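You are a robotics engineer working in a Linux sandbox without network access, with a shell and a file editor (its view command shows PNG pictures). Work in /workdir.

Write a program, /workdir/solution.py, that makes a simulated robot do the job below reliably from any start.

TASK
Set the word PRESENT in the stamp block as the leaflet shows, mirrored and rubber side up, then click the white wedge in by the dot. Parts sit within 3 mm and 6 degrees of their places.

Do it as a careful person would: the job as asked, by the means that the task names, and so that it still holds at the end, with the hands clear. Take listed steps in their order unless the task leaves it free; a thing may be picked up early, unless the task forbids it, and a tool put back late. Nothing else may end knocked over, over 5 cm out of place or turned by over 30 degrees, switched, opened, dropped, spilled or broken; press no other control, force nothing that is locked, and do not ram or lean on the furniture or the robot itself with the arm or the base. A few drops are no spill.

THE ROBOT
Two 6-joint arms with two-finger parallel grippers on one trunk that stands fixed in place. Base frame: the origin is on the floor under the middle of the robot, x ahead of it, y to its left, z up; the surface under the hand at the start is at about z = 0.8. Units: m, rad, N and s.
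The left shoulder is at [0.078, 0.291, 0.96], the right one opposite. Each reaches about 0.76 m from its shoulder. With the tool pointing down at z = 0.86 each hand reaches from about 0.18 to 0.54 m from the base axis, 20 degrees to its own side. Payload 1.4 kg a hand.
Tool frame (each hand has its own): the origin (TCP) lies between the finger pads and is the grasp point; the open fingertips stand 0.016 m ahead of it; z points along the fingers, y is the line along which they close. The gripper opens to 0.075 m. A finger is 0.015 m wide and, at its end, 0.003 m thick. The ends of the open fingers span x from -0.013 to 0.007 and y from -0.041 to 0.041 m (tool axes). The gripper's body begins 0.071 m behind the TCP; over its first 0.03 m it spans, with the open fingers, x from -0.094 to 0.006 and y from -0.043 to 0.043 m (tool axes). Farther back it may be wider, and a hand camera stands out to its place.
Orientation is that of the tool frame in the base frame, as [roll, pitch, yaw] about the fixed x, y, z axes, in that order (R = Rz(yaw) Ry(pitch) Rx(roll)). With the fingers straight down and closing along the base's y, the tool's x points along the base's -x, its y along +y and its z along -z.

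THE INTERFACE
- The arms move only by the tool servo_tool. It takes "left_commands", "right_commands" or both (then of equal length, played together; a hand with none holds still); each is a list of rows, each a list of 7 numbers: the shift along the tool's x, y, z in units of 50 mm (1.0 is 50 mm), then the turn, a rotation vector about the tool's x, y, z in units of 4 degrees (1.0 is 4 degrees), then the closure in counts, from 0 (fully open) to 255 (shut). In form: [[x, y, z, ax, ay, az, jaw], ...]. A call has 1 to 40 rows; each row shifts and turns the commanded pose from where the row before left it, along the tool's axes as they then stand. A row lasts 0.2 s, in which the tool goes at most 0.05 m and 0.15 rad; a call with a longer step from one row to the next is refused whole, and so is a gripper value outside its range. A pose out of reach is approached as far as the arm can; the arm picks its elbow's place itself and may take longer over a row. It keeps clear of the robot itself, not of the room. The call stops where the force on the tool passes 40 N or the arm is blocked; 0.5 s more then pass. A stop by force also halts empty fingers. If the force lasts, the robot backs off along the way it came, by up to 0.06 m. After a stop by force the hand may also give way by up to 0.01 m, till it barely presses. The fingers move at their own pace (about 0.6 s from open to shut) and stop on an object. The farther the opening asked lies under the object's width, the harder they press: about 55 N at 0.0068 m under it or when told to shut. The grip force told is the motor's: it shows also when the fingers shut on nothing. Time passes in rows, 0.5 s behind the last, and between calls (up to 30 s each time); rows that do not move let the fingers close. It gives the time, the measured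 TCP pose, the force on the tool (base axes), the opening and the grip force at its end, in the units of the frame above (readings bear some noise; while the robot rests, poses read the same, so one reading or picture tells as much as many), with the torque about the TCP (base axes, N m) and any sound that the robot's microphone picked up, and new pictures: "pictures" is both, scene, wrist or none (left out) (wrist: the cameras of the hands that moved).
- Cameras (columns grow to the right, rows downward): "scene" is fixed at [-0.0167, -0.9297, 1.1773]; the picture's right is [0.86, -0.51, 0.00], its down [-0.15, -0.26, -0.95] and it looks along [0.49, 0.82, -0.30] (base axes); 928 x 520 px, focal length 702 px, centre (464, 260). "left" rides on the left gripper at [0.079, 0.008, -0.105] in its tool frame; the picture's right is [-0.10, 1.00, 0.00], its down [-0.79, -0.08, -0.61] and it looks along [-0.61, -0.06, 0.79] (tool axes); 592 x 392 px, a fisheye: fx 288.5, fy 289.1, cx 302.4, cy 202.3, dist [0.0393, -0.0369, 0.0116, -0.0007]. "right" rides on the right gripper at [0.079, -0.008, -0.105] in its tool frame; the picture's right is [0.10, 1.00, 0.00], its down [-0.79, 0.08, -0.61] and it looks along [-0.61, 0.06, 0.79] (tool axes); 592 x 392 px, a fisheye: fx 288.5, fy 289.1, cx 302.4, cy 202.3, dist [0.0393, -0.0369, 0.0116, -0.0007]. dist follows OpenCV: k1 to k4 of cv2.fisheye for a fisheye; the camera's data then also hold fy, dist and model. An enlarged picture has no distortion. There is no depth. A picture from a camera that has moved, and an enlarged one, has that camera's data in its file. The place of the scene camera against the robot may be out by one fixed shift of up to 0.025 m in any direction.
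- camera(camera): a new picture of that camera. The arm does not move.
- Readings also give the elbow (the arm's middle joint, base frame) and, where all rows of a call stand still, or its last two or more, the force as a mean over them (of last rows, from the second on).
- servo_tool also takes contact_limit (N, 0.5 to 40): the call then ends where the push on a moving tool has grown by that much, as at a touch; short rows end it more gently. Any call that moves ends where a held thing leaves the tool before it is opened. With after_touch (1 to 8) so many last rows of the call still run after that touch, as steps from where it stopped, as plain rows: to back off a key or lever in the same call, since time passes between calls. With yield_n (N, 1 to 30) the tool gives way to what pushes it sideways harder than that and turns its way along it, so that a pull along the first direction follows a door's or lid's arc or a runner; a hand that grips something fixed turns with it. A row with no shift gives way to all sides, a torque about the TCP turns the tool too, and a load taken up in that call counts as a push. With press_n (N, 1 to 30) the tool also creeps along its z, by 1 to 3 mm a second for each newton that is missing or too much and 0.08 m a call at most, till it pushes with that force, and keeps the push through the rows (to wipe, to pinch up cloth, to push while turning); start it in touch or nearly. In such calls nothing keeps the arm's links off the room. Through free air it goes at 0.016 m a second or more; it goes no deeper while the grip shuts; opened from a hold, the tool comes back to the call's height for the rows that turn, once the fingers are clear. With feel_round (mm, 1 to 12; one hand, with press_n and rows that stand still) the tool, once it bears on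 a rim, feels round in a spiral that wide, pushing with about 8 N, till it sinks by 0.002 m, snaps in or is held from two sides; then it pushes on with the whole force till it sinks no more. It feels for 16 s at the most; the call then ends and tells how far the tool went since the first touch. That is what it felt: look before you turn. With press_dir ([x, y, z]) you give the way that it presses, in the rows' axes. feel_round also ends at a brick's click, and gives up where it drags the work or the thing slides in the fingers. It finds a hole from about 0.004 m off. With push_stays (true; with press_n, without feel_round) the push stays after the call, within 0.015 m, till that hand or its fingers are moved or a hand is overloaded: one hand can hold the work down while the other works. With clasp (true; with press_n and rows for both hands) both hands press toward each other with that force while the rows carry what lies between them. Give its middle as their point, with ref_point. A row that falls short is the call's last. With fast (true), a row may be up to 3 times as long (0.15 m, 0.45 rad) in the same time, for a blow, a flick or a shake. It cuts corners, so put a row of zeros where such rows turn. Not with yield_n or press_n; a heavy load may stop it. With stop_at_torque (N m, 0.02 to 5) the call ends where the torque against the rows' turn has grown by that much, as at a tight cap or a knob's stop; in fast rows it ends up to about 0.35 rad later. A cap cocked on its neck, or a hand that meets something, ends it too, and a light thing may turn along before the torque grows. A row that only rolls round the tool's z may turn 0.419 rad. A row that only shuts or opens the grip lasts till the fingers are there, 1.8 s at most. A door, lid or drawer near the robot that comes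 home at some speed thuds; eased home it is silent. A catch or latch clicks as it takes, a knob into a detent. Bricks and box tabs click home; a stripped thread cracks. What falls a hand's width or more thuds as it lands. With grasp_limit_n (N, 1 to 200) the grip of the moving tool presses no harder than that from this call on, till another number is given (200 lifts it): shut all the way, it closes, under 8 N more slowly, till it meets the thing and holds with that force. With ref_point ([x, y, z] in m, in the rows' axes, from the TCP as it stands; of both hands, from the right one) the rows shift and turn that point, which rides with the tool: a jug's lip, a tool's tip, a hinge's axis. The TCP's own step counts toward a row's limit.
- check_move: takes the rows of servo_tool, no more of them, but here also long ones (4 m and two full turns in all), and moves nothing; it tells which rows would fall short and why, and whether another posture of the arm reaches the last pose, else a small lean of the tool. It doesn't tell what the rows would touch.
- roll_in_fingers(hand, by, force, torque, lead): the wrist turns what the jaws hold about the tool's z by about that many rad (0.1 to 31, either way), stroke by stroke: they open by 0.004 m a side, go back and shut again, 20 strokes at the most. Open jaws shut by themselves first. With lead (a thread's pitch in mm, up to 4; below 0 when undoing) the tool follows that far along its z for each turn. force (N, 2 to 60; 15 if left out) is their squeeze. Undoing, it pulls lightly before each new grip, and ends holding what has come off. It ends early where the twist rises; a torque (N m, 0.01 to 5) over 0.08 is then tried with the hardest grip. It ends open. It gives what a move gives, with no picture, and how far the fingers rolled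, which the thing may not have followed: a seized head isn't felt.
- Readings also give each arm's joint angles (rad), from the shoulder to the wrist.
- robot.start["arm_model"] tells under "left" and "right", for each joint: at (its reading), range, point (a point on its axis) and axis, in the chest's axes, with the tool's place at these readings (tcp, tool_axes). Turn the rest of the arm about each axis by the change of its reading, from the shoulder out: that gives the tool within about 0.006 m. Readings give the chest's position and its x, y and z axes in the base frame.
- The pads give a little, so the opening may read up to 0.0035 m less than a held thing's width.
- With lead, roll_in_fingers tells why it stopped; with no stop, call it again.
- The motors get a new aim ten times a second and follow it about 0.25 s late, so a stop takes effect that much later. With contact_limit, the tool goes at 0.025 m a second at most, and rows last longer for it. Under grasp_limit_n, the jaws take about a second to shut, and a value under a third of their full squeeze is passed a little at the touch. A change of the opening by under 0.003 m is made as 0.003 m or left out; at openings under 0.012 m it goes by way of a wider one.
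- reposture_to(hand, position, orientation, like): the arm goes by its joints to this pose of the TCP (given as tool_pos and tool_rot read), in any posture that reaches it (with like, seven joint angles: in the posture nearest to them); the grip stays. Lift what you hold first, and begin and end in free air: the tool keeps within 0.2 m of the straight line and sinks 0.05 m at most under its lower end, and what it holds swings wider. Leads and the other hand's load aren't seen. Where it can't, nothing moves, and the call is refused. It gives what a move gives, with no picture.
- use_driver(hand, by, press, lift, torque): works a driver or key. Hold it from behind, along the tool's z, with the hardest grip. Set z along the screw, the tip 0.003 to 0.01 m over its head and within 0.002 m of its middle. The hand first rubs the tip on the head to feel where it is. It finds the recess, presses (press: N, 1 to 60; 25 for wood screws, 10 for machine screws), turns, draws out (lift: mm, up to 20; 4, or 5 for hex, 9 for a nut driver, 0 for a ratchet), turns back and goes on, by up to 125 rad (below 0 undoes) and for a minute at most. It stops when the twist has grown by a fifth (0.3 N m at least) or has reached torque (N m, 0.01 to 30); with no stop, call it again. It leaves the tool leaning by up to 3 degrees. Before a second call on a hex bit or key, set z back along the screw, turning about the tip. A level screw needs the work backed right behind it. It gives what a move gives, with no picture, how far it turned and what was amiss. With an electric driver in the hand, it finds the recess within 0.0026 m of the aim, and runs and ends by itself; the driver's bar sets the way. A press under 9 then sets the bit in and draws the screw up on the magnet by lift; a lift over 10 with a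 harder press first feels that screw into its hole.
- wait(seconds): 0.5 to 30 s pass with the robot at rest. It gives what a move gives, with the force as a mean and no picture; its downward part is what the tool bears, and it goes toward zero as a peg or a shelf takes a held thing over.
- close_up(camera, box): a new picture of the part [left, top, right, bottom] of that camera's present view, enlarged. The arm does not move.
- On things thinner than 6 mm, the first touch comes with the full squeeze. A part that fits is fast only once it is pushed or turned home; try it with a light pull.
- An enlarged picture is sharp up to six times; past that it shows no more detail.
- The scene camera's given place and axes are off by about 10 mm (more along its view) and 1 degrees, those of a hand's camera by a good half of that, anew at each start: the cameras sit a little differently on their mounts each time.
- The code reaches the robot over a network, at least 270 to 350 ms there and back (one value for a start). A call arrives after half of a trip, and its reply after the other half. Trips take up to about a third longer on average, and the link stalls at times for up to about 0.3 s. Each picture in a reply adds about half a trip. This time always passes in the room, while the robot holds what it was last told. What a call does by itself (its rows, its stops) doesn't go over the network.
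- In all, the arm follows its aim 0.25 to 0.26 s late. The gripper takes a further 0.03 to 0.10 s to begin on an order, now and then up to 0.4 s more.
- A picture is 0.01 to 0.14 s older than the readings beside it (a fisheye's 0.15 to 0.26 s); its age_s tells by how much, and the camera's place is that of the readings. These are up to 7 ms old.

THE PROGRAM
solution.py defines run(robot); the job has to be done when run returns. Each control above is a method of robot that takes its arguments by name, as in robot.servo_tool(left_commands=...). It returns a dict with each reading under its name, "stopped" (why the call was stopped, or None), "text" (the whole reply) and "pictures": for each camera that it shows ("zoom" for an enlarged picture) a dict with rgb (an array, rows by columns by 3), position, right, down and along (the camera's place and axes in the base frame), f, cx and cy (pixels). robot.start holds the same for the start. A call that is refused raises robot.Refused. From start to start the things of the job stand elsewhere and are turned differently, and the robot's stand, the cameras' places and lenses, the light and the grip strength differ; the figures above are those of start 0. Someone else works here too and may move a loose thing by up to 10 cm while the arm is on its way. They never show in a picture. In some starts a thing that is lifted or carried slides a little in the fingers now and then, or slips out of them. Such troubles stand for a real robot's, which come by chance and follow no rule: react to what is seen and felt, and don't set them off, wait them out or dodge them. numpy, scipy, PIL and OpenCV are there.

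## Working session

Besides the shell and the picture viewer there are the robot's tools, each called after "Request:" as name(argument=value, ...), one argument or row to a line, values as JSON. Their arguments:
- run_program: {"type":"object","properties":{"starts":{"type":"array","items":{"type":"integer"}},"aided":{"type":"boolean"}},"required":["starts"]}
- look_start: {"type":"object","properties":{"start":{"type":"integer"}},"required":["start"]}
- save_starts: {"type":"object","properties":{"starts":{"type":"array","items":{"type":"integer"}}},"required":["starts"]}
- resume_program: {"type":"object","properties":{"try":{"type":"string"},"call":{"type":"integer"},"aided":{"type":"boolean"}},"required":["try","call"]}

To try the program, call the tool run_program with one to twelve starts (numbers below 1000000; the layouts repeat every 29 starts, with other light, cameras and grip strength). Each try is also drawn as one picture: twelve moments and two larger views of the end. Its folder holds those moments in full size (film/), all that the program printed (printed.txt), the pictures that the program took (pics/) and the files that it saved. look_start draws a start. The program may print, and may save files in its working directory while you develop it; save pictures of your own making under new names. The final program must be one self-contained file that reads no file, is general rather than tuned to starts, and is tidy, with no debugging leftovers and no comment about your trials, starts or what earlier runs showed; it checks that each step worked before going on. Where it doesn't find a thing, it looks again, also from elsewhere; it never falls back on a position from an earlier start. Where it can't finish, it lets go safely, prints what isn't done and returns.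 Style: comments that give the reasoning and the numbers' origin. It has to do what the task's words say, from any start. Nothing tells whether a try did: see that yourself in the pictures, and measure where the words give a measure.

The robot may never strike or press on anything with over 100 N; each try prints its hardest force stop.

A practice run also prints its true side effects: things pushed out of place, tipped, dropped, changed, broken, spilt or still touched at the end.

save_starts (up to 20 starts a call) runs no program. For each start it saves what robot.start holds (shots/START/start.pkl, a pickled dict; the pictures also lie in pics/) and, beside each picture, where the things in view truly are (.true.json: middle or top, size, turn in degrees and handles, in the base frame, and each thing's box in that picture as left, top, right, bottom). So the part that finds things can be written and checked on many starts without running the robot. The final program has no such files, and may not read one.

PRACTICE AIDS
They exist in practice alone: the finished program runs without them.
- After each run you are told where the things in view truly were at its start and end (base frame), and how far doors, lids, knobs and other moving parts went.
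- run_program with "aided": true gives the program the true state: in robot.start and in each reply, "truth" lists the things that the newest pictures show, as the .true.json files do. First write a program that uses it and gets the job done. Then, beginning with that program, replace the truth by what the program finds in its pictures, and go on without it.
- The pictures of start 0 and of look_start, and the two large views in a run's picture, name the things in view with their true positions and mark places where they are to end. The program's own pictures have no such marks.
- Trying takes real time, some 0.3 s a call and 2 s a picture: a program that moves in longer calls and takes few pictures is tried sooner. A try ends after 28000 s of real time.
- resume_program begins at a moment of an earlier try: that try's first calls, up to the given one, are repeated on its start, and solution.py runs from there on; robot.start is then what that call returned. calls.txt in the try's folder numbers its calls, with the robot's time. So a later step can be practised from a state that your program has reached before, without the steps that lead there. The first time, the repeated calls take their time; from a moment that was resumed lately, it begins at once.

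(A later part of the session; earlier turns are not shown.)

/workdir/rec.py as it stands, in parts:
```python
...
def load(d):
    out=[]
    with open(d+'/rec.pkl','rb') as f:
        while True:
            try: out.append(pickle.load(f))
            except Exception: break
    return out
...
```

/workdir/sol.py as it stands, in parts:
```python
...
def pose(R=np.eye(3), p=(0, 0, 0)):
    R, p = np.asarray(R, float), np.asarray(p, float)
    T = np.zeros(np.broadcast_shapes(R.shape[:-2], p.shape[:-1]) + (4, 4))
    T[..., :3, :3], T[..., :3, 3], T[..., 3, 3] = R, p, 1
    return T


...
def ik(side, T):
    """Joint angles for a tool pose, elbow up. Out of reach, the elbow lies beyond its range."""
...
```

```bash
cd /workdir && cat > a3.py <<'E'
import pickle,numpy as np,sol,devlog
from sol import *
D,P=pickle.load(open('stiff.pkl','rb'))
for d,n,s,cmd,q,tau,F,M,pn in P:
    print(d[5:],n,s[0],pn,'F',np.array(F),'M',np.array(M),'tau',tau.round(2),'q-q0',((q-ik(s,cmd))*1e3).round(),'dq/10mm',((ik(s,cmd@pose(p=(0,0,.01)))-ik(s,cmd))*1e3).round(), 'q',q.round(1))
E
python3 a3.py | cut -c1-260; grep -n 'press_n' -m3 -A1 runs/012_start15/calls.txt; python3 - <<'E'
import rec
L=rec.load('/workdir/runs/012_start15')
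print(L[353][2]['text']); print(L[356][2]['text'])
L=rec.load('/workdir/runs/012_start6')
for n in (426,427,428): print(L[n][2]['text'][:900])
E
```

```text
011_start14 429 r 14 F [-0.3  4.4 11.3] M [-0.05  0.23  0.03] tau [ 1.85 -5.65 -3.69 -0.8  -0.07 -0.23] q-q0 [ -0.   3.  63. -58.  -5.   0.] dq/10mm [ -3.   6.  29. -35.   0.  -3.] q [ 0.8  1.   0.9  1.2 -0.1 -1.8]
011_start14 430 r 22 F [-4.4  1.6 20.5] M [0.   0.4  0.02] tau [ 2.12 -9.65 -5.01  0.11 -0.37 -0.04] q-q0 [  1.  -9.  96. -92. -14.  -1.] dq/10mm [ -3.   6.  29. -35.   0.  -3.] q [ 0.8  0.9  1.   1.2 -0.1 -1.8]
011_start14 431 r 30 F [-10.9  -1.5  25.9] M [-0.08  0.49  0.04] tau [  3.11 -11.56  -4.72   1.58  -0.35   0.17] q-q0 [   3.   -7.  104. -106.  -21.   -2.] dq/10mm [ -3.   6.  29. -35.   0.  -3.] q [ 0.8  0.9  1.   1.1 -0.1 -1.8]
011_start14 450 r 14 F [ 0.9  2.8 11.3] M [ 0.02  0.25 -0.03] tau [ 0.77 -5.7  -3.66 -0.77 -0.3  -0.12] q-q0 [ -5.  -4.  75. -71. -14.   7.] dq/10mm [ -2.   5.  30. -35.   0.  -2.] q [ 0.8  1.   0.9  1.2 -0.1 -1.8]
011_start14 451 r 22 F [-4.9  0.7 20. ] M [0.06 0.38 0.02] tau [ 1.95 -9.42 -4.69  0.3  -0.32  0.01] q-q0 [ -2. -10.  99. -94. -25.   6.] dq/10mm [ -2.   5.  30. -35.   0.  -2.] q [ 0.8  1.   0.9  1.2 -0.1 -1.8]
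011_start2 715 r 14 F [ 0.3  2.5 12.5] M [0.12 0.06 0.01] tau [ 1.07 -5.86 -3.7  -0.53 -0.12 -0.09] q-q0 [  2. -26.  53. -57. -12.   5.] dq/10mm [ -0.   7.  28. -35.  -0.  -0.] q [ 0.5  0.8  1.2  1.1 -0.  -1.8]
011_start20 607 r 14 F [ 3.3  1.1 11.7] M [-0.14  0.06  0.01] tau [-0.31 -5.32 -3.61 -0.56  0.33  0.13] q-q0 [  2.  -1.  65. -65.  10.  -4.] dq/10mm [ -0.   5.  30. -36.   0.  -0.] q [0.4 0.8 1.1 1.2 0.  1.2]
011_start20 608 r 22 F [-0.2 -2.6 19.5] M [-0.17  0.05 -0.03] tau [-1.01 -8.22 -4.19  0.62  0.36 -0.03] q-q0 [  -3.  -15.  101. -100.   25.   -9.] dq/10mm [ -0.   5.  30. -36.   0.  -0.] q [0.4 0.8 1.1 1.1 0.  1.2]
011_start25 546 r 14 F [ 5.1  1.7 11.7] M [-0.09  0.17 -0.04] tau [-0.22 -5.77 -3.98 -1.03 -0.01  0.09] q-q0 [  1.   3.  68. -62.   8.   8.] dq/10mm [ -1.   7.  26. -33.   0.  -1.] q [ 0.4  1.   0.8  1.2 -0.1  0.3]
011_start25 547 r 22 F [-3.  -0.5 17.3] M [-0.12  0.25 -0.01] tau [ 0.32 -7.46 -3.23  1.13  0.21 -0.02] q-q0 [ -4.   2.  82. -80.  17.   2.] dq/10mm [ -1.   7.  26. -33.   0.  -1.] q [ 0.4  1.   0.8  1.2 -0.   0.3]
011_start8 363 r 14 F [ 2.5  1.  12.1] M [-0.12  0.01  0.02] tau [-0.16 -5.49 -3.41 -0.31  0.32  0.08] q-q0 [ -2. -29.  58. -55.  12. -10.] dq/10mm [ -0.   4.  32. -36.  -0.  -0.] q [0.4 0.9 1.  1.2 0.  1. ]
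012_start10 458 r 16 F [ 2.5 -2.  12.1] M [0.   0.08 0.01] tau [-1.46 -5.89 -3.63 -0.55  0.23  0.1 ] q-q0 [  1.  -5.  62. -70.  22.  -2.] dq/10mm [  1.   4.  32. -36.  -0.   1.] q [0.4 0.9 1.  1.2 0.1 1.9]
012_start10 459 r 23 F [-1.1 -5.  20.4] M [-0.04  0.07  0.01] tau [-1.97 -9.42 -4.74  0.26  0.46 -0.05] q-q0 [  -5.  -19.   99. -107.   41.   -1.] dq/10mm [  1.   4.  32. -36.  -0.   1.] q [0.4 0.9 1.  1.2 0.1 1.9]
012_start10 460 r 30 F [-5.5 -7.8 26. ] M [-0.06  0.04  0.05] tau [ -2.16 -11.61  -4.96   1.23   0.68  -0.29] q-q0 [  -9.  -27.  125. -137.   61.   -8.] dq/10mm [  1.   4.  32. -36.  -0.   1.] q [0.4 0.9 1.1 1.1 0.1 1.9]
012_start10 478 r 16 F [-0.7  3.1 15.9] M [ 0.09  0.12 -0.05] tau [ 1.5  -7.68 -4.41 -0.39 -0.4  -0.02] q-q0 [  3. -44.  82. -70. -12.   9.] dq/10mm [ -2.   1.  37. -39.  -0.  -2.] q [ 0.6  1.   0.9  1.3 -0.1 -1.8]
012_start10 479 r 23 F [-4.4  2.3 19.8] M [ 0.16  0.27 -0.02] tau [ 2.02 -9.12 -4.52  0.39 -0.32  0.07] q-q0 [   5.  -64.  129. -113.  -22.   11.] dq/10mm [ -2.   1.  37. -39.  -0.  -2.] q [ 0.6  0.9  1.   1.2 -0.1 -1.8]
012_start10 480 r 30 F [-8.2  2.3 28.3] M [0.18 0.31 0.01] tau [  2.91 -12.83  -5.96   0.99  -0.53   0.16] q-q0 [   8.  -71.  148. -130.  -30.    9.] dq/10mm [ -2.   1.  37. -39.  -0.  -2.] q [ 0.6  0.9  1.   1.2 -0.1 -1.8]
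012_start13 366 r 16 F [ 2.4  0.5 14.2] M [-0.06 -0.01 -0.04] tau [-0.26 -6.06 -3.7  -0.06  0.37  0.1 ] q-q0 [  1. -43.  74. -65.  19.   7.] dq/10mm [ -0.   4.  32. -37.  -0.  -0.] q [0.3 0.8 1.1 1.2 0.  0.8]
012_start15 353 l 16 F [ 1.  -2.9 12.8] M [ 0.07  0.19 -0.03] tau [-0.89 -6.01 -4.03 -0.74  0.19  0.19] q-q0 [ -6.  15.  61. -81.  13.  -7.] dq/10mm [ -1.   9.  25. -33.   0.  -1.] q [-0.7  0.8  1.2  1.1 -0.   1.6]
012_start15 354 l 23 F [-3.  -0.7 20.3] M [ 0.14  0.26 -0.03] tau [-1.16 -8.96 -4.76  0.2   0.41  0.04] q-q0 [ -12.    7.   87. -112.   27.  -12.] dq/10mm [ -1.   9.  25. -33.   0.  -1.] q [-0.7  0.8  1.2  1.1  0.   1.6]
012_start15 355 l 30 F [-7.7  1.6 28.6] M [ 0.19  0.3  -0.02] tau [ -1.58 -12.23  -5.53   1.24   0.7   -0.15] q-q0 [ -22.    9.   97. -127.   52.  -21.] dq/10mm [ -1.   9.  25. -33.   0.  -1.] q [-0.7  0.8  1.2  1.   0.   1.6]
012_start15 373 l 16 F [ 0.1  1.1 12. ] M [0.15 0.05 0.  ] tau [ 0.47 -5.44 -2.75  0.27 -0.26 -0.  ] q-q0 [ -3. -32.  79. -81. -22.  -8.] dq/10mm [ -0.   3.  34. -37.   0.  -0.] q [-0.5  1.   0.9  1.2 -0.  -1.1]
012_start15 374 l 23 F [ 1.4 -0.3 19.5] M [0.25 0.08 0.01] tau [ 0.29 -9.06 -5.02 -0.09 -0.66 -0.13] q-q0 [  -0.  -38.  100. -101.  -40.   -5.] dq/10mm [ -0.   3.  34. -37.   0.  -0.] q [-0.5  1.   0.9  1.2 -0.1 -1.1]
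012_start15 375 l 30 F [-1.6  3.1 27.2] M [0.27 0.11 0.02] tau [  0.8  -12.19  -5.85   0.95  -0.86   0.  ] q-q0 [   3.  -44.  122. -123.  -54.   -3.] dq/10mm [ -0.   3.  34. -37.   0.  -0.] q [-0.5  1.   0.9  1.2 -0.1 -1.1]
012_start15 394 l 16 F [ 2.7 -4.8 13.5] M [0.03 0.17 0.  ] tau [-1.14 -6.64 -4.51 -1.06  0.09  0.19] q-q0 [-10. -22.  67. -74.   3. -10.] dq/10mm [ -0.   3.  33. -37.   0.  -0.] q [-0.7  1.   0.9  1.2 -0.   1.1]
012_start16 386 r 16 F [ 3.5  1.6 13.9] M [-0.14  0.12 -0.04] tau [ 0.22 -6.37 -3.96 -0.41  0.16  0.12] q-q0 [  8. -30.  58. -42.  -0.   9.] dq/10mm [  0.   6.  28. -34.  -0.   0.] q [0.3 1.  0.9 1.2 0.  0.2]
012_start16 387 r 23 F [-2.2 -0.5 20.6] M [-0.08  0.11 -0.01] tau [ 0.05 -8.74 -4.    1.14  0.21  0.01] q-q0 [  9. -44.  89. -71.  -0.  10.] dq/10mm [  0.   6.  28. -34.  -0.   0.] q [0.3 0.9 0.9 1.2 0.  0.2]
012_start16 388 r 30 F [-3.4 -0.5 29.6] M [-0.11  0.16 -0.04] tau [  0.17 -12.56  -5.73   1.66   0.37   0.07] q-q0 [  6. -46.  97. -82.   6.   6.] dq/10mm [  0.   6.  28. -34.  -0.   0.] q [0.3 0.9 0.9 1.2 0.  0.2]
012_start16 408 r 16 F [ 2.4 -0.9 12.9] M [-0.15  0.01  0.01] tau [-0.71 -5.92 -3.63 -0.34  0.27  0.08] q-q0 [ -0. -22.  85. -86.   9.  -6.] dq/10mm [  1.   4.  33. -37.   0.   1.] q [0.2 0.9 1.  1.2 0.  1.2]
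012_start16 409 r 23 F [-1.8 -2.7 20.8] M [-0.16  0.04  0.03] tau [-0.94 -8.95 -4.35  0.77  0.54 -0.11] q-q0 [  -6.  -39.  124. -121.   24.   -4.] dq/10mm [  1.   4.  33. -37.   0.   1.] q [0.2 0.9 1.1 1.2 0.1 1.2]
012_start16 410 r 30 F [-2.5 -4.5 28.4] M [-0.21  0.05 -0.06] tau [ -1.75 -12.21  -5.89   1.08   0.66  -0.06] q-q0 [ -10.  -37.  129. -130.   36.   -9.] dq/10mm [  1.   4.  33. -37.   0.   1.] q [0.2 0.9 1.1 1.2 0.1 1.2]
012_start16 437 r 16 F [ 2.1 -2.2 15.9] M [-0.15  0.05  0.01] tau [-1.25 -7.13 -4.45 -0.43  0.21  0.08] q-q0 [ -0. -18.  41. -50.  -6.  -0.] dq/10mm [  1.   7.  27. -35.   0.   1.] q [0.2 0.8 1.2 1.1 0.  1.7]
012_start19 430 r 16 F [ 3.9  0.3 12.1] M [-0.14 -0.02 -0.03] tau [-0.82 -5.58 -3.7  -0.56  0.18  0.15] q-q0 [ -1.  -9.  78. -83.   3.   4.] dq/10mm [  1.   3.  34. -37.  -0.   1.] q [0.4 0.9 1.  1.2 0.1 0.9]
012_start19 431 r 23 F [ 0.4 -3.3 21.1] M [-0.23  0.01 -0.08] tau [-1.47 -8.95 -4.5   0.75  0.26  0.02] q-q0 [  -3.  -24.  112. -116.   12.    1.] dq/10mm [  1.   3.  34. -37.  -0.   1.] q [0.4 0.9 1.1 1.2 0.1 0.9]
012_start19 432 r 30 F [-0.9 -4.4 28.4] M [-0.31 -0.06 -0.06] tau [ -1.58 -11.99  -5.8    1.2    0.46  -0.04] q-q0 [  -6.  -30.  132. -136.   22.   -4.] dq/10mm [  1.   3.  34. -37.  -0.   1.] q [0.4 0.9 1.1 1.2 0.1 0.9]
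012_start19 451 r 16 F [ 3.5  2.8 13.4] M [-0.14  0.07 -0.04] tau [ 0.26 -6.19 -4.13 -0.67  0.34  0.18] q-q0 [  5.  -9.  37. -49.   4.   4.] dq/10mm [  0.   8.  26. -33.  -0.   0.] q [0.5 0.9 1.  1.2 0.  0.5]
012_start19 452 r 23 F [-1.7 -0.5 21. ] M [-0.18  0.14 -0.04] tau [ 0.16 -8.85 -4.26  0.96  0.45  0.07] q-q0 [  5. -25.  72. -84.   9.   3.] dq/10mm [  0.   8.  26. -33.  -0.   0.] q [0.5 0.9 1.  1.1 0.  0.5]
012_start19 453 r 30 F [-2.1 -2.7 28.3] M [-0.22  0.17  0.02] tau [ -0.56 -11.89  -5.58   1.43   0.36  -0.05] q-q0 [  3. -24.  77. -93.  21.   2.] dq/10mm [  0.   8.  26. -33.  -0.   0.] q [0.5 0.9 1.  1.1 0.  0.5]
012_start19 472 r 16 F [ 4.1  3.1 14.3] M [-0.14  0.05 -0.01] tau [ 0.27 -6.65 -4.49 -0.8   0.36  0.17] q-q0 [  5.  -5.  18. -27.   2.   7.] dq/10mm [  0.   8.  26. -33.  -0.   0.] q [0.5 0.9 1.  1.2 0.  0.5]
012_start19 473 r 23 F [ 1.9  0.5 20.4] M [-0.18  0.11 -0.07] tau [-0.31 -8.97 -5.06  0.11  0.28  0.13] q-q0 [  5. -13.  39. -54.   4.   7.] dq/10mm [  0.   8.  26. -33.  -0.   0.] q [0.5 0.9 1.  1.2 0.  0.5]
012_start19 474 r 30 F [-2.  -1.2 28.4] M [-0.22  0.2  -0.02] tau [ -0.03 -11.96  -5.73   1.33   0.61   0.06] q-q0 [  2. -23.  63. -77.  21.   5.] dq/10mm [  0.   8.  26. -33.  -0.   0.] q [0.5 0.9 1.  1.1 0.  0.5]
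012_start19 492 r 16 F [ 3.2  0.8 12.7] M [-0.1  -0.02 -0.02] tau [-0.44 -5.82 -3.71 -0.44  0.37  0.14] q-q0 [  3. -22.  79. -75.  13.   4.] dq/10mm [  1.   3.  35. -37.   0.   1.] q [0.4 0.9 1.  1.2 0.1 0.9]
012_start22 445 l 16 F [ 0.3 -3.2 13.3] M [0.   0.22 0.01] tau [-1.34 -6.73 -4.14 -0.76  0.27  0.14] q-q0 [ -1. -24.  53. -58.  18.  -4.] dq/10mm [  2.   5.  30. -35.  -0.   2.] q [-0.7  1.   0.9  1.2  0.1  2. ]
012_start27 369 r 16 F [ 4.8 -0.5 13.2] M [-0.07  0.12  0.  ] tau [-0.87 -6.2  -4.04 -0.66  0.09  0.09] q-q0 [  2. -39.  70. -53.   3.  -1.] dq/10mm [  1.   5.  31. -36.  -0.   1.] q [0.2 1.  0.9 1.2 0.1 0.5]
012_start28 382 l 16 F [ 0.3 -1.9 12.5] M [ 0.03  0.18 -0.01] tau [-0.77 -6.13 -3.65 -0.48  0.36  0.11] q-q0 [  4.  -5.  74. -74.  13.   0.] dq/10mm [  1.   5.  31. -36.  -0.   1.] q [-0.6  1.   0.9  1.2  0.1  1.9]
012_start28 383 l 23 F [-4.7 -0.9 20.1] M [-0.03  0.28 -0.04] tau [-1.68 -9.35 -4.55  0.41  0.37 -0.01] q-q0 [  -3.  -15.  107. -107.   32.   -3.] dq/10mm [  1.   5.  31. -36.  -0.   1.] q [-0.6  0.9  1.   1.2  0.1  1.9]
012_start6 424 r 16 F [ 3.1 -0.8 11.7] M [-0.18  0.16  0.02] tau [-0.95 -6.08 -3.85 -0.89  0.27  0.16] q-q0 [ -3.  11.  59. -59.  11.  -8.] dq/10mm [  2.   5.  29. -35.  -0.   2.] q [0.2 1.  0.8 1.2 0.1 1.9]
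012_start6 425 r 23 F [-2.9 -4.3 19.8] M [-0.29  0.3  -0.03] tau [-1.67 -9.43 -4.45  0.52  0.41 -0.01] q-q0 [ -6.  14.  68. -71.  23.  -6.] dq/10mm [  2.   5.  29. -35.  -0.   2.] q [0.2 1.  0.8 1.2 0.1 1.9]
012_start6 426 r 30 F [-11.5  -8.   26.8] M [-0.37  0.37 -0.05] tau [ -1.98 -11.99  -4.16   2.49   0.61  -0.33] q-q0 [ -9.  20.  72. -81.  35.  -8.] dq/10mm [  2.   5.  29. -35.  -0.   2.] q [0.2 1.  0.8 1.2 0.1 1.9]
t: 612.7
left_tool_pos: [0.4547, 0.0172, 0.8622]
left_tool_rot: [3.06, 0.007, 0.785]
left_force: [1.0, -2.9, 12.8]
left_mean force: [1.26, -2.35, 8.4]
left_torque: [0.07, 0.19, -0.03]
left_opening: 0.0
left_grip_force: 43.2
left_joint angles: [0.707, 0.812, 0.0, 1.157, 1.091, 1.557, -1.648]
left_elbow: [0.2212, 0.163, 1.1419]
right_tool_pos: [0.2386, -0.3311, 1.0316]
right_tool_rot: [-3.138, 0.15, -3.14]
right_force: [1.3, -0.6, 0.7]
right_mean force: [1.06, 0.22, 0.82]
right_torque: [-0.03, 0.01, -0.03]
right_opening: 0.0329
right_grip_force: 0.1
right_joint angles: [-0.154, -0.29, 0.0, 1.85, 1.433, 1.552, -0.154]
right_elbow: [0.0051, -0.291, 1.2129]
left joints allow a turn about the tool's z of: [0.349, -3.84]
chest position: [-0.0001, 0.0, 0.9599]
chest axes: [[1.0, 0.0, 0.0003], [0.0, 1.0, 0.0], [-0.0003, 0.0, 1.0]]
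t: 621.5
left_tool_pos: [0.4554, 0.0169, 0.8615]
left_tool_rot: [3.042, -0.016, 0.789]
left_force: [-6.2, 2.5, 10.7]
left_torque: [0.09, 0.04, 0.03]
left_opening: 0.0
left_grip_force: 43.1
left_joint angles: [0.716, 0.798, 0.0, 1.19, 1.052, 1.58, -1.641]
left_elbow: [0.2181, 0.163, 1.1442]
right_tool_pos: [0.2386, -0.3311, 1.0315]
right_tool_rot: [-3.138, 0.15, 3.141]
right_force: [0.4, 0.6, 1.7]
right_torque: [-0.03, 0.01, -0.03]
right_opening: 0.0329
right_grip_force: 0.0
right_joint angles: [-0.154, -0.29, 0.0, 1.85, 1.433, 1.55, -0.154]
right_elbow: [0.0051, -0.291, 1.2129]
left joints allow a turn about the tool's z of: [0.349, -3.84]
chest position: [-0.0002, 0.0002, 0.9599]
chest axes: [[1.0, 0.0, 0.0003], [0.0, 1.0, 0.0], [-0.0003, 0.0, 1.0]]
t: 767.8
left_tool_pos: [0.2369, 0.33, 1.0309]
left_tool_rot: [-3.136, 0.143, -3.14]
left_force: [0.5, -0.5, 0.4]
left_mean force: [0.38, -0.03, -0.03]
left_torque: [0.02, 0.01, 0.01]
left_opening: 0.075
left_grip_force: 0.0
left_joint angles: [-0.157, -0.291, 0.0, 1.854, 1.438, 1.543, -0.154]
left_elbow: [0.005, 0.2911, 1.2132]
right_tool_pos: [0.5653, -0.1164, 0.857]
right_tool_rot: [3.077, -0.14, 1.518]
right_force: [-11.5, -8.0, 26.8]
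right_mean force: [-8.43, -6.99, 24.41]
right_torque: [-0.37, 0.37, -0.05]
right_opening: 0.0
right_grip_force: 43.4
right_joint angles: [0.236, 1.023, 0.0, 0.824, 1.194, 1.456, 1.869]
right_elbow: [0.299, -0.243, 1.0982]
right joints allow a turn about the tool's z of: [0.0, -0.524]
chest position: [-0.0006, -0.0002, 0.9599]
chest axes: [[1.0, 0.0, 0.0007], [0.0, 1.0, 0.0001], [-0.0007, -0.0001, 1.0]]
t: 770.1
left_tool_pos: [0.2369, 0.33, 1.0309]
left_tool_rot: [-3.136, 0.143, -3.14]
left_force: [1.0, -0.1, -0.3]
left_torque: [0.01, -0.05, 0.02]
left_opening: 0.075
left_grip_force: 0.1
left_joint angles: [-0.157, -0.291, 0.0, 1.854, 1.438, 1.543, -0.154]
left_elbow: [0.005, 0.2911, 1.2132]
right_tool_pos: [0.5652, -0.1163, 0.8601]
right_tool_rot: [3.086, -0.138, 1.518]
right_force: [-9.1, -6.7, 15.4]
right_torque: [-0.18, 0.24, 0.03]
right_opening: 0.0
right_grip_force: 42.7
right_joint angles: [0.236, 1.037, 0.0, 0.784, 1.229, 1.454, 1.868]
right_elbow: [0.3, -0.242, 1.094]
right joints allow a turn about the tool's z of: [0.0, -0.349]
chest position: [-0.0004, -0.0002, 0.9599]
chest axes: [[1.0, 0.0, 0.0004], [0.0, 1.0, 0.0001], [-0.0004, -0.0001, 1.0]]
t: 772.0
left_tool_pos: [0.237, 0.3301, 1.0308]
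left_tool_rot: [-3.136, 0.143, -3.14]
left_force: [0.7, -0.8, 0.7]
left_torque: [0.01, -0.02, 0.0]
left_opening: 0.075
left_grip_force: 0.1
left_joint angles: [-0.155, -0.291, 0.0, 1.854, 1.438, 1.545, -0.154]
left_elbow: [0.005, 0.2911, 1.2132]
right_tool_pos: [0.5813, -0.1072, 0.8575]
right_tool_rot: [3.045, -0.136, 1.525]
right_force: [4.6, 0.1, 0.8]
right_torque: [-0.01, -0.04, 0.0]
right_opening: 0.0
right_grip_force: 0.1
right_joint angles: [0.248, 1.11, 0.0, 0.654, 1.243, 1.47, 1.878]
right_elbow: [0.309, -0.237, 1.0771]
right joints allow a turn about the tool's z of: [0.175, -0.175]
chest position: [0.0, -0.0002, 0.96]
chest axes: [[1.0, 0.0, 0.0], [0.0, 1.0, 0.0], [0.0, 0.0, 1.0]]
stops so far: 1, the hardest at 40 N
stopped in row 6 (right hand): the force on the tool passed its limit at 40 N (the readings are from after the stop
```

```bash
cd /workdir && ls && wc -l src/*
```

```text
__pycache__
a1.py
a2.py
a3.py
build.py
cases.py
collect.py
core.py
data.py
dev.py
devlog.py
final_test.py
fits.pkl
getpic.py
gp.py
k2.py
kin.py
lg.sh
lint.py
m1.png
m2.png
m3.png
mem.txt
mont.py
mounts.pkl
np_009_start4.pkl
np_009_start9.pkl
pics
places_009_start4.pkl
places_009_start9.pkl
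plot.py
r4.txt
r9.txt
rec.py
replay.py
runs
shots
sol.py
sol_009.py
sol_010.py
sol_011.py
sol_012.py
solution.py
src
start0
state.py
stiff.pkl
t1.py
t10.py
t11.py
t2.py
t3.py
t4.py
t5.py
t6.py
t6b.py
t6b.txt
t7.py
t8.py
t9.py
tab.py
tops.pkl
u1.py
u2.py
u3.py
u4.py
u5.py
u6.py
u7.py
u8.py
u9.py
v1.py
v2.py
v3.py
v4.py
vis.py
w1.py
w10.py
w2.py
w3.py
w4.py
w5.py
w6.py
w7.py
w8.py
w9.py
wedge_ref.pkl
wedge_refh.pkl
x1.py
x2.py
x3.py
x4.py
x5.py
x6.py
x7.py
x8.py
x9.py
y1.py
y10.py
y11.py
y2.py
y3.py
y4.py
y5.py
y6.py
y7.py
y8.py
y9.py
z1.py
z2.py
z3.py
z4.py
z5.py
z6.py
   114 src/0_head.py
    75 src/1_arm.py
   160 src/2_things.py
   150 src/3_view.py
   284 src/4_find.py
   170 src/5_scene.py
    73 src/6_room.py
   288 src/7_hand.py
   200 src/8_plan.py
   600 src/9_job.py
  2114 total
```

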